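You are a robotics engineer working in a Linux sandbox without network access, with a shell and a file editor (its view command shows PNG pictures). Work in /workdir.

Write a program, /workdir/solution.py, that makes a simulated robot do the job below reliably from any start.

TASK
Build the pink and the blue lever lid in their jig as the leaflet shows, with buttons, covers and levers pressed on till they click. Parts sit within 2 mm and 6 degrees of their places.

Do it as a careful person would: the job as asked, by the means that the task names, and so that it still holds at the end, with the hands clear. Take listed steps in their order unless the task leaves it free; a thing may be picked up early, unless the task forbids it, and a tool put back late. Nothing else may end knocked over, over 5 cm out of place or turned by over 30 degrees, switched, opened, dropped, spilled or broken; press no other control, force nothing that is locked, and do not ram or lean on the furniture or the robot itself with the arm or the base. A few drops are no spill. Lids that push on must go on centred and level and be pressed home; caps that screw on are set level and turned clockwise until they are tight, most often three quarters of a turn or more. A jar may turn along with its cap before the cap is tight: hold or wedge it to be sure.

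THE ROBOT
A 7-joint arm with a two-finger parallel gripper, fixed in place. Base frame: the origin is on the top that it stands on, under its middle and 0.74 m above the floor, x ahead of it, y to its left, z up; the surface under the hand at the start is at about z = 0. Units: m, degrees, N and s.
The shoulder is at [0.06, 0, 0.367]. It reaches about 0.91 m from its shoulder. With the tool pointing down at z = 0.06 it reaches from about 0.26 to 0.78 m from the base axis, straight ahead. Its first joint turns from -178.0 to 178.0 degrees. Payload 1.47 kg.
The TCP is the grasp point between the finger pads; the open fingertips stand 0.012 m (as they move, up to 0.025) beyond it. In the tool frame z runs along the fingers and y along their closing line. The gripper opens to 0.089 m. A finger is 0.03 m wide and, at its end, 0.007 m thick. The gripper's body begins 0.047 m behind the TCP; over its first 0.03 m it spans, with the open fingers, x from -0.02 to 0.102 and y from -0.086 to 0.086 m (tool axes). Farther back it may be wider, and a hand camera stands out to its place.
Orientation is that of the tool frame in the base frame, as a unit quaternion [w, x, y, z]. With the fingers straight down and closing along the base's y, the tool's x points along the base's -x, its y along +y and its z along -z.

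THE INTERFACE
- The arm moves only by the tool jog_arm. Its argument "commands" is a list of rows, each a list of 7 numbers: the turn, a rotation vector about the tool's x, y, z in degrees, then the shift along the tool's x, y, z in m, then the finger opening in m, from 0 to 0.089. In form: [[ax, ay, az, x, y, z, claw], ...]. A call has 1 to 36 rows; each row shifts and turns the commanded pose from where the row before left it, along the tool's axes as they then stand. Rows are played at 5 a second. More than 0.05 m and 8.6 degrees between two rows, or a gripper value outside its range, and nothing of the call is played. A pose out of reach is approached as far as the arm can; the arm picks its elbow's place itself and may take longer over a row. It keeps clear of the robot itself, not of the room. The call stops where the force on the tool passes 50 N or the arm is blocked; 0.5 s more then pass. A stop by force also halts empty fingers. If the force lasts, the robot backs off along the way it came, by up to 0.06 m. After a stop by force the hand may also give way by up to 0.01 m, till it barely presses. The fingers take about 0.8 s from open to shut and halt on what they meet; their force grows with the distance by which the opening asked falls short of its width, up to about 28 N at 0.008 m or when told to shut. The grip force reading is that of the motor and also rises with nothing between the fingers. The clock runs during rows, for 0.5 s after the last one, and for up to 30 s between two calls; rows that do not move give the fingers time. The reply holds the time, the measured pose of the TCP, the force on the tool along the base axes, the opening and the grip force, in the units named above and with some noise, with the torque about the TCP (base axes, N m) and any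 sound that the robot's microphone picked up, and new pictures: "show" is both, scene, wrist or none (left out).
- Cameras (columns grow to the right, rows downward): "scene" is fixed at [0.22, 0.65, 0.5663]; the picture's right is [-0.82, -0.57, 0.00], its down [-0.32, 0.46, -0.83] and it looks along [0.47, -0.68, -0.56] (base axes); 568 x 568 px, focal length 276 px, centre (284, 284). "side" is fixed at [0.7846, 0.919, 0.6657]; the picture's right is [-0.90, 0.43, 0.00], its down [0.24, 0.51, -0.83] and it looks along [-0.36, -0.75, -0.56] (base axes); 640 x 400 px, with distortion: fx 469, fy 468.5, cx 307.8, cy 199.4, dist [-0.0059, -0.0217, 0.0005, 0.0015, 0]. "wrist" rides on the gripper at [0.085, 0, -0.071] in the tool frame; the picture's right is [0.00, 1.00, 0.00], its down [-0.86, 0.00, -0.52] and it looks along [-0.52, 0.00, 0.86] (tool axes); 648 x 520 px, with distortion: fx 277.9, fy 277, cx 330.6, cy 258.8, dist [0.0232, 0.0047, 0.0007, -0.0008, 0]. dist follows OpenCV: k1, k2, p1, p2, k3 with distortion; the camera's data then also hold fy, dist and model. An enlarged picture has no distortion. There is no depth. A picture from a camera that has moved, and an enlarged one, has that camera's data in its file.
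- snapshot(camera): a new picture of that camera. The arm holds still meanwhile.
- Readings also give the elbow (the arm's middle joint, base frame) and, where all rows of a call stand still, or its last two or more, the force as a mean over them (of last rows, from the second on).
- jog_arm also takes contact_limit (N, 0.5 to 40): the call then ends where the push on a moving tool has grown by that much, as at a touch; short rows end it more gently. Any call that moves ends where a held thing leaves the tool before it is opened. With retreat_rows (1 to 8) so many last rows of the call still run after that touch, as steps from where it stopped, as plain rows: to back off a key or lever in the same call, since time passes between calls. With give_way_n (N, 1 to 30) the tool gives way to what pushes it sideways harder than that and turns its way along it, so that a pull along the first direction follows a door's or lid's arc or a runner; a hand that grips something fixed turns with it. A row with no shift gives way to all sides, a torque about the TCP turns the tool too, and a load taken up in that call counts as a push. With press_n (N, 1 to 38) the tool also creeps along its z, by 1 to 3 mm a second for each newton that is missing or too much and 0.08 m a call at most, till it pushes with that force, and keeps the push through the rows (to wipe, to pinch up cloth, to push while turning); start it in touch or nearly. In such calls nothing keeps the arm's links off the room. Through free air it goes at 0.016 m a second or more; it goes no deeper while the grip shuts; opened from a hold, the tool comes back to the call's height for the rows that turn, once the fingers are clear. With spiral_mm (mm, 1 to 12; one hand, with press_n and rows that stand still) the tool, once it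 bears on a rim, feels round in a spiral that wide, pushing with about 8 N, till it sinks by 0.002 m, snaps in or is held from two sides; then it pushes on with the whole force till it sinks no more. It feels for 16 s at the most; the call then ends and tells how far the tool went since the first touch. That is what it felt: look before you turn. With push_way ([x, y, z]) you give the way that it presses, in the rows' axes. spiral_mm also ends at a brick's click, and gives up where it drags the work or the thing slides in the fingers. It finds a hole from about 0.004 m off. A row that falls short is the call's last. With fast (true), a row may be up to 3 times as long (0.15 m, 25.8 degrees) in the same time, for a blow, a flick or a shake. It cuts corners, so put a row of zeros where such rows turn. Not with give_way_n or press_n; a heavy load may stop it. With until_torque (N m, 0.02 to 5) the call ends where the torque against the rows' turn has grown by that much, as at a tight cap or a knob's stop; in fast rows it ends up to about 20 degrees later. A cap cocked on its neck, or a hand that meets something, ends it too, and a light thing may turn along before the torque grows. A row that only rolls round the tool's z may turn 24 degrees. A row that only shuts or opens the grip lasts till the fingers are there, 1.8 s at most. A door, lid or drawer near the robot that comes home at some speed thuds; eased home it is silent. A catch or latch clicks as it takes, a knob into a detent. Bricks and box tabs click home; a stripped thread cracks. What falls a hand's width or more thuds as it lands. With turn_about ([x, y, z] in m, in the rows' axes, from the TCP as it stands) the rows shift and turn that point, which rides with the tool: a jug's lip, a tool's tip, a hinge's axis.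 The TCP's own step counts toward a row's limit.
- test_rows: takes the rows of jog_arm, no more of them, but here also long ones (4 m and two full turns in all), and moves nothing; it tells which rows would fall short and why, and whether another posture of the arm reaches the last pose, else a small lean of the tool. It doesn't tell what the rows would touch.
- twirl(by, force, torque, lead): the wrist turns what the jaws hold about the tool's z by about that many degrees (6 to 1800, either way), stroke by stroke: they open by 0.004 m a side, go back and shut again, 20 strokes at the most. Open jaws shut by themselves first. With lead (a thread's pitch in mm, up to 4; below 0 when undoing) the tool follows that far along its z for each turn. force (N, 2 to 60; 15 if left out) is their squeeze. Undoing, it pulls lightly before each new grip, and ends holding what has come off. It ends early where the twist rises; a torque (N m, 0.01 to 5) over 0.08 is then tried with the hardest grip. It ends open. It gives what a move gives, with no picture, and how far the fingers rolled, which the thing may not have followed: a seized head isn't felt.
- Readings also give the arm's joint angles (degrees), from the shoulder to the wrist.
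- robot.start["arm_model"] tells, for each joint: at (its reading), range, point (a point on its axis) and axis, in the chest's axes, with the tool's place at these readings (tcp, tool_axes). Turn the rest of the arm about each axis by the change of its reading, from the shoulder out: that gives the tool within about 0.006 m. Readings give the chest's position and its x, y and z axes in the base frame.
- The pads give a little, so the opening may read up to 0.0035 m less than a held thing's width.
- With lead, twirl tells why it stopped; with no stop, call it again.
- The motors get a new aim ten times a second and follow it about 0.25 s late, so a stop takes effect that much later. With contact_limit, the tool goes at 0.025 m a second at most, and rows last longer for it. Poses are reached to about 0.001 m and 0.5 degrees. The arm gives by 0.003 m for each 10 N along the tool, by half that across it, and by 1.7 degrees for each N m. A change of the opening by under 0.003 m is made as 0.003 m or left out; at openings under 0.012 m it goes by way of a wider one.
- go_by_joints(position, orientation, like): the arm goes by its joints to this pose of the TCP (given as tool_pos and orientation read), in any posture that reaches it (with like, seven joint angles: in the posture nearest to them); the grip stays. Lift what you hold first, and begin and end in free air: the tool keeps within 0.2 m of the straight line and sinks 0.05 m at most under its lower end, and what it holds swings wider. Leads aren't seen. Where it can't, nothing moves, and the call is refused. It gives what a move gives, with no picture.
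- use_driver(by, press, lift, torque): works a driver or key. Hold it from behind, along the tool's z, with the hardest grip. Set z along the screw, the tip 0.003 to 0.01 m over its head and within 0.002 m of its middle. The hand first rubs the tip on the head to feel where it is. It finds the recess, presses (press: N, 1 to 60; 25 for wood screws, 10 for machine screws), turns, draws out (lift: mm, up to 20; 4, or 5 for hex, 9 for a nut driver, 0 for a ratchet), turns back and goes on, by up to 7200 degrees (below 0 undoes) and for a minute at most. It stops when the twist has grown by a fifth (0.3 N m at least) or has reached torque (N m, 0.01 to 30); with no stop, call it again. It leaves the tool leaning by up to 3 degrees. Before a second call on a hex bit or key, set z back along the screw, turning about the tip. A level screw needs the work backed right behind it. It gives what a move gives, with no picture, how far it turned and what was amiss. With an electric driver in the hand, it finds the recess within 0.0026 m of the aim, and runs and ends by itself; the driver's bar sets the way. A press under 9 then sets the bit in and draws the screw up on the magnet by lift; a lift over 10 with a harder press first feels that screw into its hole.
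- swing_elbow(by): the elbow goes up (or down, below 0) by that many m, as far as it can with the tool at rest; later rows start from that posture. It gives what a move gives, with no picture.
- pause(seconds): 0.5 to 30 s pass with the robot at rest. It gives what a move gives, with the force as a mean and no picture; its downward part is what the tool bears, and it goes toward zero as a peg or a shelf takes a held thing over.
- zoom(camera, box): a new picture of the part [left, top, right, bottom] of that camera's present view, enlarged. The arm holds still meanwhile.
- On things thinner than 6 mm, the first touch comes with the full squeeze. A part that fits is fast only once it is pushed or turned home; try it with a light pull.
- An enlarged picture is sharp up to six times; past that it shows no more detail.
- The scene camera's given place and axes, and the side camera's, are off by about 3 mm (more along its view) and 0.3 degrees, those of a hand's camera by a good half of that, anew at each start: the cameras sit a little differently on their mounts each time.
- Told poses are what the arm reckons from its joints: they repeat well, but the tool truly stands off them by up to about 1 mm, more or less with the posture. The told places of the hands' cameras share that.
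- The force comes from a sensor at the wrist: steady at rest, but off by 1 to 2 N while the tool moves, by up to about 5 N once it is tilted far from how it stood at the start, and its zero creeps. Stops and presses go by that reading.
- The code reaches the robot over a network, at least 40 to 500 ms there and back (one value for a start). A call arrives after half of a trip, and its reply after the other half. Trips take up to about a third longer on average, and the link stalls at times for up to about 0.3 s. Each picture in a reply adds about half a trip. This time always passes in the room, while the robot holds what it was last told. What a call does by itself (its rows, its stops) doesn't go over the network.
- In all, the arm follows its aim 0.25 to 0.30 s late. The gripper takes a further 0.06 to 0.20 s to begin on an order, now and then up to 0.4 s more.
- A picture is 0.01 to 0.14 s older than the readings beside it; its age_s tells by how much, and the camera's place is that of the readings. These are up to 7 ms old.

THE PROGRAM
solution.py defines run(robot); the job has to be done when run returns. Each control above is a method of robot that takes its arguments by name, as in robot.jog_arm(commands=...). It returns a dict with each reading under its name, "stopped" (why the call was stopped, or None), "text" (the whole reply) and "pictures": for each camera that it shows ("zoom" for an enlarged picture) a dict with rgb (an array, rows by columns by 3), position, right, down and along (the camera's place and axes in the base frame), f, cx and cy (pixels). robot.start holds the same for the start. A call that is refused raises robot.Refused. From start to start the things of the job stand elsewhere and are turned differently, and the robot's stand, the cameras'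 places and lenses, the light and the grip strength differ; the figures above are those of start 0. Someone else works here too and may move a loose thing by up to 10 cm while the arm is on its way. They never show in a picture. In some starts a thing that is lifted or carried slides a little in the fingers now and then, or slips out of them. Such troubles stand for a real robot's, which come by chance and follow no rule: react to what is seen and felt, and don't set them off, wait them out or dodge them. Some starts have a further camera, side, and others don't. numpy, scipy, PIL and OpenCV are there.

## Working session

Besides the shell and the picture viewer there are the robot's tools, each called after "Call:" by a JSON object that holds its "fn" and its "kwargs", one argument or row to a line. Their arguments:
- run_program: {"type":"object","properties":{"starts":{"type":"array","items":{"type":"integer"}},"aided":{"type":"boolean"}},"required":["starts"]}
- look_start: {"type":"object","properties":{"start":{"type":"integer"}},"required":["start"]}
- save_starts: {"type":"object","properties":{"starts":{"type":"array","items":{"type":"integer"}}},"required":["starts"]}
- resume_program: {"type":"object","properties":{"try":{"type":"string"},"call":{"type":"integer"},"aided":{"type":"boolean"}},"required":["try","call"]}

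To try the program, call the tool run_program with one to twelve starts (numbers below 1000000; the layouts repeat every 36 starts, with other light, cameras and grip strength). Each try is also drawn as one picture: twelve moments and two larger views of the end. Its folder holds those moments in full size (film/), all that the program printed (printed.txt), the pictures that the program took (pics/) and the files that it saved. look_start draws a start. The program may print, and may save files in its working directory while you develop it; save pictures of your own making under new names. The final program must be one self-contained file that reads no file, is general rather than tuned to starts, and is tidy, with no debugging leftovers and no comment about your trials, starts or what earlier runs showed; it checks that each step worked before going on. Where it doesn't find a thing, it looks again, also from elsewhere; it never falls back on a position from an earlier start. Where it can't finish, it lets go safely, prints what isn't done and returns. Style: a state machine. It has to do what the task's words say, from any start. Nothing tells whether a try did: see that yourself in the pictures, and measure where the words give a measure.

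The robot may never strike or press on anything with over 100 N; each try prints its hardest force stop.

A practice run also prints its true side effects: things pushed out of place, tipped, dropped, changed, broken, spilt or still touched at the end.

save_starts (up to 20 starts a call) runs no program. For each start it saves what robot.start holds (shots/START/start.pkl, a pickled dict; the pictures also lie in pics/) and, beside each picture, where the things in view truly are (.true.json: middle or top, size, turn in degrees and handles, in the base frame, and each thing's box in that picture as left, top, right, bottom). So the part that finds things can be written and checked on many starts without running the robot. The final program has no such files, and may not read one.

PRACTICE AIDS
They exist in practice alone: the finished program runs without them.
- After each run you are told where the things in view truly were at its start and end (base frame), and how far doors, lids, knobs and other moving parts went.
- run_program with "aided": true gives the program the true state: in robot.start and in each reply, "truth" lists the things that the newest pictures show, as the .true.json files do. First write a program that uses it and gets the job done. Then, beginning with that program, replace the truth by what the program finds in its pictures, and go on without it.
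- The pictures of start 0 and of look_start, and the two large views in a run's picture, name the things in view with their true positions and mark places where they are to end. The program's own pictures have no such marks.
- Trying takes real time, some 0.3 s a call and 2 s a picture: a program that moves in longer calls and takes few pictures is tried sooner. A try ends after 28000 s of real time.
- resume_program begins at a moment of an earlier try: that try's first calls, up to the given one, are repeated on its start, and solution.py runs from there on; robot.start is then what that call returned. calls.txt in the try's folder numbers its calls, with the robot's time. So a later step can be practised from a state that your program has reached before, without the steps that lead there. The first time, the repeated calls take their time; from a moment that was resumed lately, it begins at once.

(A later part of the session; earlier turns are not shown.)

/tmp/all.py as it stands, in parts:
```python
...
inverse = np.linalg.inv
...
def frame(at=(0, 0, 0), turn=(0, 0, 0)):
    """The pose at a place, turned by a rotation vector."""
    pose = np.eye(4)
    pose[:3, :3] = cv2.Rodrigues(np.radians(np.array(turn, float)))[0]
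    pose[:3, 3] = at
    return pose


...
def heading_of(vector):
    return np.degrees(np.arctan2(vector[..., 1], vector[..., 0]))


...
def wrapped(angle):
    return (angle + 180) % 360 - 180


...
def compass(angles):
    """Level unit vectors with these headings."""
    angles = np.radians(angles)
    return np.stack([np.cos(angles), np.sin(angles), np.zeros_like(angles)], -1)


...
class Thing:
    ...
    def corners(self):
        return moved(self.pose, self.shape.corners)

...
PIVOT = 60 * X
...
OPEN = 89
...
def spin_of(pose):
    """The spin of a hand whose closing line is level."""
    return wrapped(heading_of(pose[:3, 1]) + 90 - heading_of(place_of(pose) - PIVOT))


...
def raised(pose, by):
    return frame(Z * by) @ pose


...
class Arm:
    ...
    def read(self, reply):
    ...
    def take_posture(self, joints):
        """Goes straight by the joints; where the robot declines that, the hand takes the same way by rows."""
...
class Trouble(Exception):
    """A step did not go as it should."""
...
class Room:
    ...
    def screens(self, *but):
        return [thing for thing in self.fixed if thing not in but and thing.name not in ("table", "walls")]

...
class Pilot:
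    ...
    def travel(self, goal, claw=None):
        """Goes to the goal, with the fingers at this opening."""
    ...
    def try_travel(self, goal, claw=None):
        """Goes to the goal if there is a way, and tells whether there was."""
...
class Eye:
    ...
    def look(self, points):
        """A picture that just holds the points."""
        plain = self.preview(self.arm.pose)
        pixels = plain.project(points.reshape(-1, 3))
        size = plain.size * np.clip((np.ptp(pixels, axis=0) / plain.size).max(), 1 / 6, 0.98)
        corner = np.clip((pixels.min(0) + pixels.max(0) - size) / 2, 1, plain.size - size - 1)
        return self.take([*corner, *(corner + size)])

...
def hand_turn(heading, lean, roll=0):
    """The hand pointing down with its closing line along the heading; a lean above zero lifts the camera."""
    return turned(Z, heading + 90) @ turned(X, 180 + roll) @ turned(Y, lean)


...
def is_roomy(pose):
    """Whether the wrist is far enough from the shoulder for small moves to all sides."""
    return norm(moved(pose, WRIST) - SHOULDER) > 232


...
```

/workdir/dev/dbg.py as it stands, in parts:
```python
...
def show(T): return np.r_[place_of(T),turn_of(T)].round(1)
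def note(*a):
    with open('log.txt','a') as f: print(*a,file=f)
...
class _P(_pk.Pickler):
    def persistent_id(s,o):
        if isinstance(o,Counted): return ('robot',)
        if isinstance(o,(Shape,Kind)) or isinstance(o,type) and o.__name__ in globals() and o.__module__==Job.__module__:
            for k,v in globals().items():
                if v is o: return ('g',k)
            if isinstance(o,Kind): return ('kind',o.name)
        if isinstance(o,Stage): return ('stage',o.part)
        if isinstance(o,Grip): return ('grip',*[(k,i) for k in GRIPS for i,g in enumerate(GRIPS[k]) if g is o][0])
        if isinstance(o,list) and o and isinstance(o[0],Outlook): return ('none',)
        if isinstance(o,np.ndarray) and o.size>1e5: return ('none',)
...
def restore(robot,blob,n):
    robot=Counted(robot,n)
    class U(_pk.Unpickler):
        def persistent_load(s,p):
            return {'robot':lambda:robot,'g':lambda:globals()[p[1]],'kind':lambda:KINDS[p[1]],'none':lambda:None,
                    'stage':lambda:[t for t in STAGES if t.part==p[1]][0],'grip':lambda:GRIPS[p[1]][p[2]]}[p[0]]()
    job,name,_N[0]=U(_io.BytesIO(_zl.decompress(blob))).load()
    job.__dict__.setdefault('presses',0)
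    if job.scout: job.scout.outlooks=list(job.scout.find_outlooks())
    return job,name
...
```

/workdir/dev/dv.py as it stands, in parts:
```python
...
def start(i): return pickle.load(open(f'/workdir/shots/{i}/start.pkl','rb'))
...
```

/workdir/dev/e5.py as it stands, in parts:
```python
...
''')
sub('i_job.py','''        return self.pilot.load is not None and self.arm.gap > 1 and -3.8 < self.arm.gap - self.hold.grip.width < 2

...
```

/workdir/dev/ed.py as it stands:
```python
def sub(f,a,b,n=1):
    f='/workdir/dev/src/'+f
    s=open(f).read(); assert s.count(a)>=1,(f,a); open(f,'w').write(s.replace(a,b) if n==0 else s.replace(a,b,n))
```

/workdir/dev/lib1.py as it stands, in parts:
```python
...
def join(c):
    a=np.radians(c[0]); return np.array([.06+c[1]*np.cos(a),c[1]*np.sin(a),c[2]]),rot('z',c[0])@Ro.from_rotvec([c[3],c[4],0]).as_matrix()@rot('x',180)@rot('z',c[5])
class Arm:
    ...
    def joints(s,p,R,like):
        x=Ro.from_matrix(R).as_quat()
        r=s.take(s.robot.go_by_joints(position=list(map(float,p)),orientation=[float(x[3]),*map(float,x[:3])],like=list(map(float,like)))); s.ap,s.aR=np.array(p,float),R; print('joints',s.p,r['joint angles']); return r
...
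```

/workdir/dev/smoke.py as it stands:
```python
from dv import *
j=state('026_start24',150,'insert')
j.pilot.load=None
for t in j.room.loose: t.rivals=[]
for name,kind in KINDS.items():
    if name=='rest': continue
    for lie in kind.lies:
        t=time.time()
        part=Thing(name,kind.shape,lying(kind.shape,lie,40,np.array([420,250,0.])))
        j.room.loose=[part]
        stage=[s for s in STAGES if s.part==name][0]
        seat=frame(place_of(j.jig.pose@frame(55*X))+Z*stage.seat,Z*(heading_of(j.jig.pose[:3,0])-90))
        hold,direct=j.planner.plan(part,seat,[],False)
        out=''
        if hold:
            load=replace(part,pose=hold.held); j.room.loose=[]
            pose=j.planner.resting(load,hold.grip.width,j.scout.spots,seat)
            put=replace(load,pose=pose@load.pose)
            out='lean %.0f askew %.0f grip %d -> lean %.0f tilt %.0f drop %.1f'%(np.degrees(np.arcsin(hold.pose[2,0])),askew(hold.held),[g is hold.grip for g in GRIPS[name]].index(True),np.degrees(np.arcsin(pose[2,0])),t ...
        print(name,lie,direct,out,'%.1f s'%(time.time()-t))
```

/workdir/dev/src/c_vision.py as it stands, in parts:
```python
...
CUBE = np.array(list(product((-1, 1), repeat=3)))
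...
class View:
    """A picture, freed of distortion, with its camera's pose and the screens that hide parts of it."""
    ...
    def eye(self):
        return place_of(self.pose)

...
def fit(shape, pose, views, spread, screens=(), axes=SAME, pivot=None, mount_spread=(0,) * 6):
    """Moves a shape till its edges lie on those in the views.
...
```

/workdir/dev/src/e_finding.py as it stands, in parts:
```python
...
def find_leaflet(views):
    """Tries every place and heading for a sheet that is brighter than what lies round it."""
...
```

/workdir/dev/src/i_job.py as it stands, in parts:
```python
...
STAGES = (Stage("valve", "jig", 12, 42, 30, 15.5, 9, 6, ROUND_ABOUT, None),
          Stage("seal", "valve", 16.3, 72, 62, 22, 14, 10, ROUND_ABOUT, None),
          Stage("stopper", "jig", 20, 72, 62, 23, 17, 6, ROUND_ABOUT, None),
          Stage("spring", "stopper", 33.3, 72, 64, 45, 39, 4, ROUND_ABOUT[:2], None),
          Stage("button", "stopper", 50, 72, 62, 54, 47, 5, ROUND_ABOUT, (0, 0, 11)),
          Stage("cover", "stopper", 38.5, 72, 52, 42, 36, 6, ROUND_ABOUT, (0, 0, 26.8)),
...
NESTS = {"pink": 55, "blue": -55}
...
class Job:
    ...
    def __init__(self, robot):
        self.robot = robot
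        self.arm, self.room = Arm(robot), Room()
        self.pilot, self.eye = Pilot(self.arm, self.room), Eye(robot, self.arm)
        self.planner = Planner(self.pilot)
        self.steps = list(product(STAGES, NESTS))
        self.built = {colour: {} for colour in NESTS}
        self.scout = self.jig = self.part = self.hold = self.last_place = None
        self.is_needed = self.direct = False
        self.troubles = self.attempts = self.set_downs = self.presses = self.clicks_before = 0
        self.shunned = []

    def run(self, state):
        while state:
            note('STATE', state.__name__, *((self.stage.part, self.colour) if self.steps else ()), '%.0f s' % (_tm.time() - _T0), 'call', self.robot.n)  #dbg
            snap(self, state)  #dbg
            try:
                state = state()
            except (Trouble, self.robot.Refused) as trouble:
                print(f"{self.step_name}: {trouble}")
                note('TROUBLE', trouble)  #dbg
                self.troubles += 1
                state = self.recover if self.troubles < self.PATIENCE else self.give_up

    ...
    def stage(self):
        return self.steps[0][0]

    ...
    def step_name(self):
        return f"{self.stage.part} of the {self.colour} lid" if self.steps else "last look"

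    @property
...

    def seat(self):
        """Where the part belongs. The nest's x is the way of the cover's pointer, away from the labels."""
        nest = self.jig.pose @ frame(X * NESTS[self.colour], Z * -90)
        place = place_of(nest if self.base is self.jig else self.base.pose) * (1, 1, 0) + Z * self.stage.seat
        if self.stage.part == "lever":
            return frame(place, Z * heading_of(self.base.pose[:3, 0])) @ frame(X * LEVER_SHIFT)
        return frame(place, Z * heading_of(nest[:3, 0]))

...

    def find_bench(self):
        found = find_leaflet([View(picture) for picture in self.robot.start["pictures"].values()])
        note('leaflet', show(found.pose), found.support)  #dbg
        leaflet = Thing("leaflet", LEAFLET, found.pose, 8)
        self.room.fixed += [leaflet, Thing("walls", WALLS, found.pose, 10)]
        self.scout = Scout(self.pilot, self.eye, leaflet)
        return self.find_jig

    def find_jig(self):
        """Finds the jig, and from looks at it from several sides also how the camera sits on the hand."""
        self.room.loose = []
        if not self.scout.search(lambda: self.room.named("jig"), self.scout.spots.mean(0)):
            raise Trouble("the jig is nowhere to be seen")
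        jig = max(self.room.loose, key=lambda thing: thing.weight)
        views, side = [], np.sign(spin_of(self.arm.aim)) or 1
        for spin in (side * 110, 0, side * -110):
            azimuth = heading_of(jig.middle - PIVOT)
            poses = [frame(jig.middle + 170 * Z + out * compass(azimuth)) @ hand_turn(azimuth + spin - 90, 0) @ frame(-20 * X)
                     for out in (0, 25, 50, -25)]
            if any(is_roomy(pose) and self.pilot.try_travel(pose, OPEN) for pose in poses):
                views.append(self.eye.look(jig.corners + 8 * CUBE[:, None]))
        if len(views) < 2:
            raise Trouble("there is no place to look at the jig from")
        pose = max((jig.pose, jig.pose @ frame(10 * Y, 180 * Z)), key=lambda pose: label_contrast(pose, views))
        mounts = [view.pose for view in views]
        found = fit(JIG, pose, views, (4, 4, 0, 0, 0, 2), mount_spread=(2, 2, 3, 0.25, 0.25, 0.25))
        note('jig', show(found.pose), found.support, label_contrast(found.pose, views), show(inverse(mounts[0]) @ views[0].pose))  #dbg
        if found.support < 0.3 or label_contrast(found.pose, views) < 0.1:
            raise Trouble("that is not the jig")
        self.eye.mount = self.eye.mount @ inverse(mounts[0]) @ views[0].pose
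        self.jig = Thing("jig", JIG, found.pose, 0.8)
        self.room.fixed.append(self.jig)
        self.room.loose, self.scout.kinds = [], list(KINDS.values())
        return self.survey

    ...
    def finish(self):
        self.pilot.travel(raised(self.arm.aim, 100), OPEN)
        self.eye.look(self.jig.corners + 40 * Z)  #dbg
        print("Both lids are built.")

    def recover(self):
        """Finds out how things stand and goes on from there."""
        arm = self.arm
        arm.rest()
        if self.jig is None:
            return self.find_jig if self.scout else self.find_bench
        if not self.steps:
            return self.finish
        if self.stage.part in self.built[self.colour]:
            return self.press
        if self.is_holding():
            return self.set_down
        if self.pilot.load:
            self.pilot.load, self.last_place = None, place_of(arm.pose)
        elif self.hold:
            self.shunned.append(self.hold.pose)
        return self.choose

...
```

```bash
cd /workdir/dev; cat > /tmp/e.py <<'EOF'
from ed import sub
sub('i_job.py','''        self.steps = list(product(STAGES, NESTS))
''','''        self.pictures = list(robot.start["pictures"].values())
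        self.steps = list(product(STAGES, NESTS))
''')
sub('i_job.py','''        self.steps = list(product(STAGES, NESTS))
''','''        self.steps = list(product(STAGES, NESTS))
        self.faults = (Trouble, robot.Refused, ValueError, cv2.error)
''')
sub('i_job.py','''            except (Trouble, self.robot.Refused) as trouble:
                print(f"{self.step_name}: {trouble}")
                note('TROUBLE', trouble)  #dbg
''','''            except self.faults as trouble:
                print(f"{self.step_name}: {trouble}")
                note('TROUBLE', trouble, '' if isinstance(trouble, Trouble) else __import__('traceback').format_exc())  #dbg
''')
sub('i_job.py','''        except (Trouble, self.robot.Refused) as trouble:
            print(f"Letting go''','''        except self.faults as trouble:
            print(f"Letting go''')
sub('i_job.py','''        return f"{self.stage.part} of the {self.colour} lid" if self.steps else "last look"
''','''        if self.jig is None:
            return "first look"
        return f"{self.stage.part} of the {self.colour} lid" if self.steps else "last look"
''')
sub('i_job.py','''    def seat(self):
        """Where the part belongs. The nest's x is the way of the cover's pointer, away from the labels."""
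        nest = self.jig.pose @ frame(X * NESTS[self.colour], Z * -90)
''','''    def nest(self, colour):
        """The nest's x is the way of the cover's pointer, away from the labels."""
        return self.jig.pose @ frame(X * NESTS[colour], Z * -90)

    def seat(self):
        """Where the part belongs."""
        nest = self.nest(self.colour)
''')
sub('i_job.py','''    def find_bench(self):
        found = find_leaflet([View(picture) for picture in self.robot.start["pictures"].values()])
        note('leaflet', show(found.pose), found.support)  #dbg
''','''    def find_bench(self):
        """Finds the leaflet, which stands at the back of the bench."""
        found = find_leaflet([View(picture) for picture in self.pictures])
        note('leaflet', show(found.pose), found.support)  #dbg
        if found.support < 0.3 - 0.03 * self.troubles:
            raise Trouble("the leaflet is nowhere to be seen")
''')
sub('i_job.py','''    def find_jig(self):
''','''    def look_about(self):
        """Turns the hand on the spot and takes new pictures."""
        self.arm.take_posture(np.r_[self.arm.joints[:6], (0, 70, -70)[self.troubles % 3]])
        self.pictures = [self.robot.snapshot(camera=name)["pictures"][name] for name in self.robot.start["pictures"]]
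        return self.find_bench

    def look_down(self, jig, spin):
        """A view of the jig from above with this spin of the hand, or None."""
        azimuth = heading_of(jig.middle - PIVOT)
        poses = [frame(jig.middle + 170 * Z + out * compass(azimuth)) @ hand_turn(azimuth + spin - 90, 0) @ frame(-20 * X)
                 for out in (0, 25, 50, -25)]
        if any(is_roomy(pose) and self.pilot.try_travel(pose, OPEN) for pose in poses):
            return self.eye.look(jig.corners + 8 * CUBE[:, None])
        return None

    def find_jig(self):
''')
sub('i_job.py','''        views, side = [], np.sign(spin_of(self.arm.aim)) or 1
        for spin in (side * 110, 0, side * -110):
            azimuth = heading_of(jig.middle - PIVOT)
            poses = [frame(jig.middle + 170 * Z + out * compass(azimuth)) @ hand_turn(azimuth + spin - 90, 0) @ frame(-20 * X)
                     for out in (0, 25, 50, -25)]
            if any(is_roomy(pose) and self.pilot.try_travel(pose, OPEN) for pose in poses):
                views.append(self.eye.look(jig.corners + 8 * CUBE[:, None]))
''','''        side = np.sign(spin_of(self.arm.aim)) or 1
        views = [view for spin in (110, 0, -110) if (view := self.look_down(jig, side * spin))]
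''')
sub('i_job.py','''            return self.eye.look(jig.corners + 8 * CUBE[:, None])
''','''            return self.eye.look(np.vstack([jig.corners + 8 * CUBE[:, None], jig.corners[None] + 30 * Z]))
''')
sub('i_job.py','''        self.pilot.travel(raised(self.arm.aim, 100), OPEN)
        self.eye.look(self.jig.corners + 40 * Z)  #dbg
        print("Both lids are built.")
''','''        """Draws the hand clear and looks whether covers and levers still are as they belong."""
        self.pilot.travel(raised(self.arm.aim, 60), OPEN)
        spin = np.clip(spin_of(self.arm.aim), -110, 110)
        views = [view for turn in (spin, spin - 70 * (np.sign(spin) or 1)) if (view := self.look_down(self.jig, turn))]
        amiss = []
        for colour, name in product(NESTS, ("cover", "lever")):
            part = self.built[colour][name]
            found = fit(part.shape, part.pose, views, (1, 1, 0, 0, 0, 2), self.room.screens(part))
            turn = wrapped(heading_of(found.pose[:3, 0]) - heading_of(self.nest(colour)[:3, 0]))
            note('last', colour, name, show(inverse(self.nest(colour)) @ found.pose), '%.2f' % found.support)  #dbg
            if found.support < 0.15 or abs(turn) > 6:
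                amiss.append(f"{name} of the {colour} lid")
        print("Not seen in its place: " + ", ".join(amiss) if amiss else "Both lids are built.")
''')
sub('i_job.py','return self.find_jig if self.scout else self.find_bench','return self.find_jig if self.scout else self.look_about')
s=open('dbg.py').read()
s=s.replace("        if isinstance(o,Counted): return ('robot',)\n","        if isinstance(o,Counted): return ('robot',)\n        if isinstance(o,tuple) and o and o[0] is Trouble: return ('none',)\n")
s=s.replace("    job.__dict__.setdefault('presses',0)\n","    job.__dict__.setdefault('presses',0); job.faults=(Trouble,robot.Refused,ValueError,cv2.error)\n")
open('dbg.py','w').write(s)
EOF
PYTHONPATH=. python3 /tmp/e.py; python3 smoke.py | wc -l; python3 build.py; python3 --version
```

```text
38
Python 3.13.15
```

Call:
{"fn": "run_program", "kwargs": {
  "starts": [59,60,61,62,63,64,65,66,67,68,69,70]
}}

```text
start 59: the program ran to its end; ended at 965 s after 596 calls; force stops 0; side effects: none; picture: runs/043_start59/film.png
truly, at the start (base frame, m): lid valve middle [0.505, 0.128, 0.023], turned 26.0 degrees; valve seal middle [0.416, 0.317, 0.006], turned 9.0 degrees; lid stopper middle [0.414, 0.197, 0.012], turned -63.0 degrees; valve spring middle [0.594, 0.085, 0.008], turned -151.0 degrees; lid valve middle [0.3, -0.065, 0.023], turned -110.0 degrees; valve seal middle [0.286, -0.156, 0.006], turned -88.0 degrees; lid stopper middle [0.385, -0.038, 0.012], turned -59.0 degrees; valve spring middle [0.243, -0.099, 0.008], turned 173.0 degrees; valve button middle [0.632, 0.227, 0.006], turned -70.0 degrees; lid cover middle [0.449, 0.018, 0.014], turned -132.0 degrees; lid lever middle [0.361, 0.025, 0.005], turned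 -127.0 degrees; valve button middle [0.21, -0.375, 0.006], turned 122.0 degrees; lid cover middle [0.184, -0.196, 0.014], turned 69.0 degrees; lid lever middle [0.169, -0.11, 0.005], turned -121.0 degrees; leaflet middle [0.492, -0.172, 0.133], turned -136.0 degrees
truly, at the end (base frame, m): lid valve middle [0.227, -0.007, 0.035], turned -63.0 degrees; valve seal middle [0.226, -0.007, 0.022], turned -38.0 degrees; lid stopper middle [0.304, 0.071, 0.032], turned -76.0 degrees; valve spring middle [0.227, -0.007, 0.041], turned 148.0 degrees; lid valve middle [0.304, 0.071, 0.035], turned -68.0 degrees; valve seal middle [0.304, 0.072, 0.022], turned -32.0 degrees; lid stopper middle [0.226, -0.007, 0.032], turned -66.0 degrees; valve spring middle [0.304, 0.071, 0.041], turned -144.0 degrees; valve button middle [0.227, -0.007, 0.056], turned -136.0 degrees; lid cover middle [0.306, 0.07, 0.052], turned -43.0 degrees; lid lever middle [0.29, 0.085, 0.063], turned -44.0 degrees; valve button middle [0.304, 0.071, 0.056], turned -155.0 degrees; lid cover middle [0.228, -0.009, 0.052], turned -46.0 degrees; lid lever middle [0.213, 0.007, 0.063], turned -46.0 degrees; leaflet middle [0.492, -0.172, 0.133], turned -136.0 degrees
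Both lids are built.

start 60: the program ran to its end; ended at 798 s after 481 calls; force stops 0; side effects: none; picture: runs/043_start60/film.png
truly, at the start (base frame, m): lid valve middle [0.666, 0.307, 0.023], turned 13.0 degrees; valve seal middle [0.492, 0.18, 0.006], turned -71.0 degrees; lid stopper middle [0.268, -0.041, 0.012], turned -160.0 degrees; valve spring middle [0.54, 0.154, 0.008], turned 5.0 degrees; lid valve middle [0.354, -0.076, 0.023], turned -81.0 degrees; valve seal middle [0.155, -0.112, 0.006], turned 57.0 degrees; lid stopper middle [0.41, 0.041, 0.012], turned -142.0 degrees; valve spring middle [0.307, -0.126, 0.008], turned 126.0 degrees; valve button middle [0.463, 0.385, 0.006], turned 107.0 degrees; lid cover middle [0.767, 0.232, 0.014], turned -26.0 degrees; lid lever middle [0.548, 0.382, 0.005], turned 141.0 degrees; valve button middle [0.202, 0.026, 0.006], turned -148.0 degrees; lid cover middle [0.308, -0.251, 0.014], turned -99.0 degrees; lid lever middle [0.239, -0.315, 0.005], turned -80.0 degrees; leaflet middle [0.558, -0.119, 0.133], turned -135.0 degrees
truly, at the end (base frame, m): lid valve middle [0.297, 0.064, 0.035], turned -2.0 degrees; valve seal middle [0.375, 0.142, 0.022], turned -68.0 degrees; lid stopper middle [0.375, 0.142, 0.032], turned -125.0 degrees; valve spring middle [0.376, 0.142, 0.041], turned 10.0 degrees; lid valve middle [0.375, 0.142, 0.035], turned -46.0 degrees; valve seal middle [0.297, 0.064, 0.022], turned 174.0 degrees; lid stopper middle [0.297, 0.064, 0.032], turned -138.0 degrees; valve spring middle [0.297, 0.065, 0.041], turned 162.0 degrees; valve button middle [0.297, 0.064, 0.056], turned 70.0 degrees; lid cover middle [0.376, 0.141, 0.052], turned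 -44.0 degrees; lid lever middle [0.361, 0.156, 0.063], turned -44.0 degrees; valve button middle [0.375, 0.142, 0.056], turned -133.0 degrees; lid cover middle [0.298, 0.063, 0.052], turned -45.0 degrees; lid lever middle [0.283, 0.078, 0.063], turned -44.0 degrees; leaflet middle [0.558, -0.119, 0.133], turned -135.0 degrees
Both lids are built.

start 61: the program ran to its end; ended at 700 s after 436 calls; force stops 0; side effects: none; picture: runs/043_start61/film.png
truly, at the start (base frame, m): lid valve middle [0.543, 0.263, 0.023], turned -163.0 degrees; valve seal middle [0.514, 0.005, 0.006], turned 139.0 degrees; lid stopper middle [0.432, -0.11, 0.012], turned -120.0 degrees; valve spring middle [0.833, 0.085, 0.008], turned -44.0 degrees; lid valve middle [0.228, 0.013, 0.023], turned 55.0 degrees; valve seal middle [0.28, -0.196, 0.006], turned 50.0 degrees; lid stopper middle [0.355, -0.152, 0.012], turned -68.0 degrees; valve spring middle [0.355, -0.234, 0.008], turned 3.0 degrees; valve button middle [0.507, -0.05, 0.006], turned 78.0 degrees; lid cover middle [0.491, 0.174, 0.014], turned -128.0 degrees; lid lever middle [0.488, 0.044, 0.006], turned 133.0 degrees; valve button middle [0.228, -0.054, 0.006], turned -4.0 degrees; lid cover middle [0.206, -0.219, 0.014], turned 49.0 degrees; lid lever middle [0.245, -0.391, 0.005], turned 137.0 degrees
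truly, at the end (base frame, m): lid valve middle [0.332, -0.043, 0.035], turned 161.0 degrees; valve seal middle [0.41, 0.036, 0.022], turned 142.0 degrees; lid stopper middle [0.41, 0.036, 0.032], turned -97.0 degrees; valve spring middle [0.332, -0.043, 0.041], turned -107.0 degrees; lid valve middle [0.41, 0.036, 0.035], turned 58.0 degrees; valve seal middle [0.333, -0.043, 0.022], turned 85.0 degrees; lid stopper middle [0.332, -0.043, 0.032], turned -53.0 degrees; valve spring middle [0.41, 0.035, 0.041], turned 59.0 degrees; valve button middle [0.41, 0.036, 0.056], turned 92.0 degrees; lid cover middle [0.411, 0.035, 0.052], turned -45.0 degrees; lid lever middle [0.396, 0.05, 0.063], turned -45.0 degrees; valve button middle [0.332, -0.043, 0.056], turned 10.0 degrees; lid cover middle [0.334, -0.044, 0.052], turned -46.0 degrees; lid lever middle [0.319, -0.029, 0.063], turned -45.0 degrees; leaflet middle [0.605, -0.218, 0.133], turned -135.0 degrees
Both lids are built.

start 62: the program ran to its end; ended at 583 s after 440 calls; force stops 0; side effects: none; picture: runs/043_start62/film.png
truly, at the start (base frame, m): lid valve middle [0.554, 0.076, 0.023], turned -26.0 degrees; valve seal middle [0.469, 0.263, 0.006], turned -107.0 degrees; lid stopper middle [0.637, 0.38, 0.012], turned 57.0 degrees; valve spring middle [0.526, 0.209, 0.008], turned -62.0 degrees; lid valve middle [0.486, -0.052, 0.023], turned 104.0 degrees; valve seal middle [0.217, -0.107, 0.006], turned -104.0 degrees; lid stopper middle [0.637, 0.124, 0.012], turned 17.0 degrees; valve spring middle [0.462, 0.001, 0.008], turned -100.0 degrees; valve button middle [0.634, 0.261, 0.006], turned 144.0 degrees; lid cover middle [0.754, 0.284, 0.014], turned -13.0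 degrees; lid lever middle [0.543, 0.005, 0.005], turned -59.0 degrees; valve button middle [0.256, -0.164, 0.006], turned 76.0 degrees; lid cover middle [0.368, -0.112, 0.014], turned -44.0 degrees; lid lever middle [0.376, -0.235, 0.005], turned 73.0 degrees
truly, at the end (base frame, m): lid valve middle [0.445, 0.141, 0.035], turned -10.0 degrees; valve seal middle [0.445, 0.141, 0.022], turned -122.0 degrees; lid stopper middle [0.445, 0.141, 0.032], turned 41.0 degrees; valve spring middle [0.368, 0.063, 0.041], turned -77.0 degrees; lid valve middle [0.368, 0.064, 0.035], turned 110.0 degrees; valve seal middle [0.368, 0.064, 0.022], turned -60.0 degrees; lid stopper middle [0.368, 0.064, 0.032], turned 8.0 degrees; valve spring middle [0.445, 0.142, 0.041], turned -89.0 degrees; valve button middle [0.445, 0.141, 0.056], turned 142.0 degrees; lid cover middle [0.446, 0.14, 0.052], turned -44.0 degrees; lid lever middle [0.431, 0.155, 0.063], turned -44.0 degrees; valve button middle [0.368, 0.064, 0.056], turned 130.0 degrees; lid cover middle [0.369, 0.063, 0.052], turned -45.0 degrees; lid lever middle [0.354, 0.078, 0.063], turned -44.0 degrees; leaflet middle [0.628, -0.119, 0.133], turned -135.0 degrees
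Both lids are built.

start 63: the program ran to its end; ended at 719 s after 532 calls; force stops 0; side effects: none; picture: runs/043_start63/film.png
truly, at the start (base frame, m): lid valve middle [0.432, -0.284, 0.023], turned 20.0 degrees; valve seal middle [0.328, 0.094, 0.006], turned 121.0 degrees; lid stopper middle [0.231, -0.05, 0.012], turned -4.0 degrees; valve spring middle [0.368, 0.163, 0.008], turned 0.0 degrees; lid valve middle [0.378, -0.222, 0.023], turned 21.0 degrees; valve seal middle [0.305, -0.392, 0.006], turned 107.0 degrees; lid stopper middle [0.222, -0.398, 0.012], turned -169.0 degrees; valve spring middle [0.431, -0.18, 0.008], turned 172.0 degrees; valve button middle [0.397, -0.046, 0.006], turned 18.0 degrees; lid cover middle [0.17, 0.13, 0.014], turned 40.0 degrees; lid lever middle [0.336, -0.057, 0.005], turned 24.0 degrees; valve button middle [0.379, -0.392, 0.006], turned -52.0 degrees; lid cover middle [0.311, -0.47, 0.014], turned -86.0 degrees; lid lever middle [0.445, -0.597, 0.005], turned 124.0 degrees; leaflet middle [0.579, -0.24, 0.133], turned -90.0 degrees
truly, at the end (base frame, m): lid valve middle [0.264, -0.295, 0.035], turned 0.0 degrees; valve seal middle [0.265, -0.295, 0.022], turned 52.0 degrees; lid stopper middle [0.265, -0.185, 0.032], turned -23.0 degrees; valve spring middle [0.264, -0.294, 0.041], turned -93.0 degrees; lid valve middle [0.266, -0.185, 0.035], turned 12.0 degrees; valve seal middle [0.266, -0.185, 0.022], turned 127.0 degrees; lid stopper middle [0.264, -0.295, 0.032], turned -159.0 degrees; valve spring middle [0.265, -0.185, 0.041], turned 153.0 degrees; valve button middle [0.264, -0.295, 0.056], turned -30.0 degrees; lid cover middle [0.267, -0.185, 0.052], turned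 1.0 degrees; lid lever middle [0.246, -0.185, 0.063], turned 1.0 degrees; valve button middle [0.266, -0.185, 0.056], turned -44.0 degrees; lid cover middle [0.266, -0.295, 0.052], turned 1.0 degrees; lid lever middle [0.245, -0.295, 0.063], turned 0.0 degrees; leaflet middle [0.579, -0.24, 0.133], turned -90.0 degrees
spring of the blue lid: a move ended early (the held thing left the tool; the commanded pose is now the measured one)
lever of the blue lid: a move ended early (the held thing left the tool; the commanded pose is now the measured one)
Both lids are built.

start 64: the program ran to its end; ended at 858 s after 509 calls; force stops 0; side effects: none; picture: runs/043_start64/film.png
truly, at the start (base frame, m): lid valve middle [0.602, 0.258, 0.023], turned 46.0 degrees; valve seal middle [0.598, 0.144, 0.006], turned 113.0 degrees; lid stopper middle [0.556, 0.201, 0.012], turned -138.0 degrees; valve spring middle [0.674, 0.337, 0.008], turned -130.0 degrees; lid valve middle [0.269, -0.058, 0.023], turned -47.0 degrees; valve seal middle [0.158, -0.06, 0.006], turned -134.0 degrees; lid stopper middle [0.373, -0.098, 0.012], turned -105.0 degrees; valve spring middle [0.262, 0.074, 0.008], turned -44.0 degrees; valve button middle [0.595, 0.419, 0.006], turned 11.0 degrees; lid cover middle [0.441, 0.293, 0.014], turned -171.0 degrees; lid lever middle [0.5, 0.111, 0.005], turned -126.0 degrees; valve button middle [0.227, -0.32, 0.006], turned 153.0 degrees; lid cover middle [0.452, -0.02, 0.014], turned 108.0 degrees; lid lever middle [0.3, -0.191, 0.005], turned 98.0 degrees
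truly, at the end (base frame, m): lid valve middle [0.332, 0.029, 0.035], turned 22.0 degrees; valve seal middle [0.41, 0.106, 0.022], turned 114.0 degrees; lid stopper middle [0.41, 0.106, 0.032], turned -145.0 degrees; valve spring middle [0.332, 0.028, 0.041], turned -162.0 degrees; lid valve middle [0.41, 0.106, 0.035], turned -15.0 degrees; valve seal middle [0.332, 0.029, 0.022], turned 129.0 degrees; lid stopper middle [0.332, 0.028, 0.032], turned -84.0 degrees; valve spring middle [0.41, 0.106, 0.041], turned -42.0 degrees; valve button middle [0.332, 0.029, 0.056], turned -23.0 degrees; lid cover middle [0.411, 0.105, 0.052], turned -46.0 degrees; lid lever middle [0.396, 0.121, 0.063], turned -46.0 degrees; valve button middle [0.41, 0.106, 0.056], turned -131.0 degrees; lid cover middle [0.333, 0.027, 0.052], turned -47.0 degrees; lid lever middle [0.318, 0.042, 0.063], turned -46.0 degrees; leaflet middle [0.603, -0.13, 0.133], turned -135.0 degrees
seal of the pink lid: the fingers did not close on it
seal of the pink lid: it is no longer where it was
Both lids are built.

start 65: the program ran to its end; ended at 674 s after 481 calls; force stops 0; side effects: none; picture: runs/043_start65/film.png
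truly, at the start (base frame, m): lid valve middle [0.464, 0.048, 0.023], turned 133.0 degrees; valve seal middle [0.43, 0.3, 0.006], turned -173.0 degrees; lid stopper middle [0.545, 0.146, 0.012], turned 167.0 degrees; valve spring middle [0.612, 0.204, 0.008], turned -169.0 degrees; lid valve middle [0.343, -0.099, 0.023], turned -164.0 degrees; valve seal middle [0.327, -0.25, 0.006], turned -69.0 degrees; lid stopper middle [0.409, -0.013, 0.012], turned 93.0 degrees; valve spring middle [0.2, -0.227, 0.008], turned -90.0 degrees; valve button middle [0.608, 0.054, 0.006], turned -137.0 degrees; lid cover middle [0.569, 0.341, 0.014], turned -77.0 degrees; lid lever middle [0.657, 0.276, 0.005], turned 134.0 degrees; valve button middle [0.242, -0.023, 0.006], turned -117.0 degrees; lid cover middle [0.364, -0.354, 0.014], turned -151.0 degrees; lid lever middle [0.209, -0.006, 0.005], turned -6.0 degrees; leaflet middle [0.593, -0.155, 0.133], turned -135.0 degrees
truly, at the end (base frame, m): lid valve middle [0.41, 0.107, 0.035], turned 134.0 degrees; valve seal middle [0.41, 0.107, 0.022], turned 160.0 degrees; lid stopper middle [0.41, 0.107, 0.032], turned 160.0 degrees; valve spring middle [0.41, 0.107, 0.041], turned -172.0 degrees; lid valve middle [0.332, 0.029, 0.035], turned -135.0 degrees; valve seal middle [0.332, 0.029, 0.022], turned -24.0 degrees; lid stopper middle [0.332, 0.029, 0.032], turned 96.0 degrees; valve spring middle [0.332, 0.029, 0.041], turned -34.0 degrees; valve button middle [0.332, 0.029, 0.056], turned -138.0 degrees; lid cover middle [0.411, 0.106, 0.052], turned -45.0 degrees; lid lever middle [0.396, 0.121, 0.063], turned -45.0 degrees; valve button middle [0.41, 0.107, 0.056], turned -94.0 degrees; lid cover middle [0.334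, 0.028, 0.052], turned -44.0 degrees; lid lever middle [0.318, 0.043, 0.063], turned -44.0 degrees; leaflet middle [0.593, -0.155, 0.133], turned -135.0 degrees
Both lids are built.

start 66: the program ran to its end; ended at 702 s after 496 calls; force stops 0; side effects: none; picture: runs/043_start66/film.png
truly, at the start (base frame, m): lid valve middle [0.504, -0.01, 0.023], turned -175.0 degrees; valve seal middle [0.69, 0.289, 0.006], turned -99.0 degrees; lid stopper middle [0.503, 0.12, 0.012], turned 139.0 degrees; valve spring middle [0.491, 0.305, 0.008], turned 134.0 degrees; lid valve middle [0.6, 0.051, 0.023], turned -145.0 degrees; valve seal middle [0.256, -0.183, 0.006], turned -75.0 degrees; lid stopper middle [0.335, -0.08, 0.012], turned -153.0 degrees; valve spring middle [0.295, -0.13, 0.008], turned -139.0 degrees; valve button middle [0.414, 0.233, 0.006], turned 103.0 degrees; lid cover middle [0.597, 0.163, 0.014], turned -57.0 degrees; lid lever middle [0.467, 0.193, 0.005], turned -142.0 degrees; valve button middle [0.285, -0.372, 0.006], turned -145.0 degrees; lid cover middle [0.349, -0.307, 0.014], turned 149.0 degrees; lid lever middle [0.396, -0.025, 0.005], turned -105.0 degrees; leaflet middle [0.593, -0.155, 0.133], turned -135.0 degrees
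truly, at the end (base frame, m): lid valve middle [0.41, 0.107, 0.035], turned -158.0 degrees; valve seal middle [0.332, 0.029, 0.022], turned -113.0 degrees; lid stopper middle [0.41, 0.107, 0.032], turned 157.0 degrees; valve spring middle [0.409, 0.107, 0.041], turned 108.0 degrees; lid valve middle [0.332, 0.028, 0.035], turned -152.0 degrees; valve seal middle [0.41, 0.107, 0.022], turned -15.0 degrees; lid stopper middle [0.332, 0.029, 0.032], turned -134.0 degrees; valve spring middle [0.332, 0.029, 0.041], turned -102.0 degrees; valve button middle [0.41, 0.107, 0.056], turned 87.0 degrees; lid cover middle [0.411, 0.106, 0.052], turned -45.0 degrees; lid lever middle [0.396, 0.121, 0.063], turned -45.0 degrees; valve button middle [0.332, 0.028, 0.056], turned -80.0 degrees; lid cover middle [0.334, 0.027, 0.052], turned -45.0 degrees; lid lever middle [0.318, 0.042, 0.063], turned -44.0 degrees; leaflet middle [0.593, -0.155, 0.133], turned -135.0 degrees
spring of the pink lid: the fingers did not close on it
spring of the pink lid: it is no longer where it was
Both lids are built.

start 67: the program ran to its end; ended at 900 s after 489 calls; force stops 0; side effects: none; picture: runs/043_start67/film.png
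truly, at the start (base frame, m): lid valve middle [0.596, 0.484, 0.023], turned 168.0 degrees; valve seal middle [0.512, 0.334, 0.006], turned -31.0 degrees; lid stopper middle [0.475, 0.073, 0.012], turned -36.0 degrees; valve spring middle [0.67, 0.214, 0.008], turned -31.0 degrees; lid valve middle [0.253, 0.09, 0.023], turned -29.0 degrees; valve seal middle [0.36, 0.031, 0.006], turned -34.0 degrees; lid stopper middle [0.546, 0.123, 0.012], turned 31.0 degrees; valve spring middle [0.401, -0.167, 0.008], turned -77.0 degrees; valve button middle [0.737, 0.201, 0.006], turned 20.0 degrees; lid cover middle [0.401, 0.341, 0.014], turned -155.0 degrees; lid lever middle [0.767, 0.314, 0.005], turned -91.0 degrees; valve button middle [0.343, -0.177, 0.006], turned -74.0 degrees; lid cover middle [0.396, -0.055, 0.014], turned 69.0 degrees; lid lever middle [0.296, -0.034, 0.005], turned -130.0 degrees; leaflet middle [0.628, -0.049, 0.133], turned -135.0 degrees
truly, at the end (base frame, m): lid valve middle [0.445, 0.212, 0.035], turned 154.0 degrees; valve seal middle [0.368, 0.135, 0.022], turned -48.0 degrees; lid stopper middle [0.445, 0.212, 0.032], turned -21.0 degrees; valve spring middle [0.445, 0.213, 0.041], turned -18.0 degrees; lid valve middle [0.368, 0.135, 0.035], turned -45.0 degrees; valve seal middle [0.445, 0.212, 0.022], turned -6.0 degrees; lid stopper middle [0.367, 0.135, 0.032], turned 36.0 degrees; valve spring middle [0.367, 0.134, 0.041], turned -24.0 degrees; valve button middle [0.445, 0.212, 0.056], turned 36.0 degrees; lid cover middle [0.447, 0.211, 0.052], turned -45.0 degrees; lid lever middle [0.431, 0.226, 0.063], turned -44.0 degrees; valve button middle [0.368, 0.135, 0.056], turned -20.0 degrees; lid cover middle [0.369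, 0.133, 0.052], turned -45.0 degrees; lid lever middle [0.353, 0.148, 0.063], turned -45.0 degrees; leaflet middle [0.628, -0.049, 0.133], turned -135.0 degrees
valve of the pink lid: the fingers did not close on it
valve of the pink lid: it is no longer where it was
Both lids are built.

start 68: the program ran to its end; ended at 1049 s after 586 calls; force stops 0; side effects: none; picture: runs/043_start68/film.png
truly, at the start (base frame, m): lid valve middle [0.54, 0.195, 0.023], turned -44.0 degrees; valve seal middle [0.516, 0.348, 0.006], turned -11.0 degrees; lid stopper middle [0.625, 0.507, 0.012], turned -84.0 degrees; valve spring middle [0.584, 0.247, 0.008], turned 135.0 degrees; lid valve middle [0.348, -0.151, 0.023], turned 121.0 degrees; valve seal middle [0.154, -0.084, 0.006], turned -54.0 degrees; lid stopper middle [0.271, -0.036, 0.012], turned -123.0 degrees; valve spring middle [0.377, -0.002, 0.008], turned -48.0 degrees; valve button middle [0.591, 0.305, 0.006], turned 18.0 degrees; lid cover middle [0.463, 0.13, 0.014], turned -152.0 degrees; lid lever middle [0.737, 0.404, 0.005], turned 121.0 degrees; valve button middle [0.423, 0.009, 0.006], turned 67.0 degrees; lid cover middle [0.207, 0.109, 0.014], turned -176.0 degrees; lid lever middle [0.382, 0.139, 0.005], turned -144.0 degrees; leaflet middle [0.595, -0.002, 0.133], turned -133.0 degrees
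truly, at the end (base frame, m): lid valve middle [0.41, 0.247, 0.035], turned -29.0 degrees; valve seal middle [0.521, 0.431, 0.017], turned 46.0 degrees; lid stopper middle [0.625, 0.507, 0.012], turned -84.0 degrees; valve spring middle [0.584, 0.247, 0.008], turned 135.0 degrees; lid valve middle [0.332, 0.17, 0.035], turned 178.0 degrees; valve seal middle [0.41, 0.247, 0.022], turned -111.0 degrees; lid stopper middle [0.271, -0.036, 0.012], turned -123.0 degrees; valve spring middle [0.377, -0.002, 0.008], turned -48.0 degrees; valve button middle [0.591, 0.305, 0.006], turned 18.0 degrees; lid cover middle [0.463, 0.13, 0.014], turned -152.0 degrees; lid lever middle [0.737, 0.404, 0.005], turned 121.0 degrees; valve button middle [0.423, 0.009, 0.006], turned 67.0 degrees; lid cover middle [0.207, 0.109, 0.014], turned -176.0 degrees; lid lever middle [0.382, 0.139, 0.005], turned -144.0 degrees
seal of the pink lid: a move ended early (the held thing left the tool; the commanded pose is now the measured one)
seal of the blue lid: it is nowhere to be seen
seal of the blue lid: it is nowhere to be seen
seal of the blue lid: it is nowhere to be seen
seal of the blue lid: it is nowhere to be seen
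Not done: seal of the blue lid, stopper of the pink lid, stopper of the blue lid, spring of the pink lid, spring of the blue lid, button of the pink lid, button of the blue lid, cover of the pink lid, cover of the blue lid, lever of the pink lid, lever of the blue lid

start 69: the program ran to its end; ended at 628 s after 453 calls; force stops 0; side effects: none; picture: runs/043_start69/film.png
truly, at the start (base frame, m): lid valve middle [0.567, -0.32, 0.023], turned -162.0 degrees; valve seal middle [0.422, -0.364, 0.006], turned -100.0 degrees; lid stopper middle [0.493, -0.367, 0.012], turned 148.0 degrees; valve spring middle [0.552, -0.383, 0.008], turned 70.0 degrees; lid valve middle [0.339, -0.363, 0.023], turned -157.0 degrees; valve seal middle [0.095, -0.244, 0.006], turned -34.0 degrees; lid stopper middle [0.189, -0.242, 0.012], turned 118.0 degrees; valve spring middle [0.265, -0.362, 0.008], turned 81.0 degrees; valve button middle [0.611, -0.401, 0.006], turned 165.0 degrees; lid cover middle [0.651, -0.172, 0.014], turned 115.0 degrees; lid lever middle [0.427, -0.45, 0.005], turned 168.0 degrees; valve button middle [0.042, -0.31, 0.006], turned -142.0 degrees; lid cover middle [0.15, -0.413, 0.014], turned -165.0 degrees; lid lever middle [0.059, -0.513, 0.005], turned -135.0 degrees; leaflet middle [0.36, -0.579, 0.133], turned 180.0 degrees
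truly, at the end (base frame, m): lid valve middle [0.305, -0.265, 0.035], turned -175.0 degrees; valve seal middle [0.415, -0.265, 0.022], turned -92.0 degrees; lid stopper middle [0.415, -0.264, 0.032], turned 151.0 degrees; valve spring middle [0.305, -0.264, 0.041], turned 69.0 degrees; lid valve middle [0.415, -0.265, 0.035], turned -136.0 degrees; valve seal middle [0.305, -0.265, 0.022], turned -6.0 degrees; lid stopper middle [0.305, -0.264, 0.032], turned 127.0 degrees; valve spring middle [0.415, -0.264, 0.041], turned 105.0 degrees; valve button middle [0.415, -0.265, 0.056], turned 164.0 degrees; lid cover middle [0.415, -0.266, 0.052], turned -90.0 degrees; lid lever middle [0.415, -0.245, 0.063], turned -90.0 degrees; valve button middle [0.305, -0.265, 0.056], turned -94.0 degrees; lid cover middle [0.305, -0.266, 0.052], turned -90.0 degrees; lid lever middle [0.305, -0.245, 0.063], turned -90.0 degrees; leaflet middle [0.36, -0.579, 0.133], turned 180.0 degrees
Both lids are built.

start 70: the program ran to its end; ended at 706 s after 460 calls; force stops 0; side effects: none; picture: runs/043_start70/film.png
truly, at the start (base frame, m): lid valve middle [0.813, 0.278, 0.023], turned 153.0 degrees; valve seal middle [0.56, 0.009, 0.006], turned -55.0 degrees; lid stopper middle [0.669, 0.209, 0.012], turned -52.0 degrees; valve spring middle [0.624, 0.049, 0.008], turned 100.0 degrees; lid valve middle [0.394, -0.081, 0.023], turned 83.0 degrees; valve seal middle [0.46, -0.055, 0.006], turned -148.0 degrees; lid stopper middle [0.644, 0.104, 0.012], turned 42.0 degrees; valve spring middle [0.428, -0.118, 0.008], turned 88.0 degrees; valve button middle [0.582, 0.124, 0.006], turned -126.0 degrees; lid cover middle [0.499, 0.247, 0.014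], turned 34.0 degrees; lid lever middle [0.589, -0.017, 0.005], turned -90.0 degrees; valve button middle [0.484, -0.008, 0.006], turned 89.0 degrees; lid cover middle [0.38, -0.179, 0.014], turned -140.0 degrees; lid lever middle [0.237, -0.336, 0.005], turned -146.0 degrees; leaflet middle [0.628, -0.19, 0.133], turned -135.0 degrees
truly, at the end (base frame, m): lid valve middle [0.367, -0.007, 0.035], turned 35.0 degrees; valve seal middle [0.368, -0.007, 0.022], turned -62.0 degrees; lid stopper middle [0.445, 0.071, 0.032], turned -59.0 degrees; valve spring middle [0.367, -0.007, 0.041], turned 93.0 degrees; lid valve middle [0.445, 0.071, 0.035], turned 104.0 degrees; valve seal middle [0.445, 0.071, 0.022], turned -134.0 degrees; lid stopper middle [0.367, -0.006, 0.032], turned 28.0 degrees; valve spring middle [0.445, 0.071, 0.041], turned 106.0 degrees; valve button middle [0.367, -0.007, 0.056], turned -143.0 degrees; lid cover middle [0.446, 0.069, 0.052], turned -46.0 degrees; lid lever middle [0.431, 0.085, 0.063], turned -46.0 degrees; valve button middle [0.445, 0.071, 0.056], turned 104.0 degrees; lid cover middle [0.369, -0.008, 0.052], turned -44.0 degrees; lid lever middle [0.353, 0.007, 0.063], turned -44.0 degrees; leaflet middle [0.628, -0.19, 0.133], turned -135.0 degrees
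Both lids are built.
```

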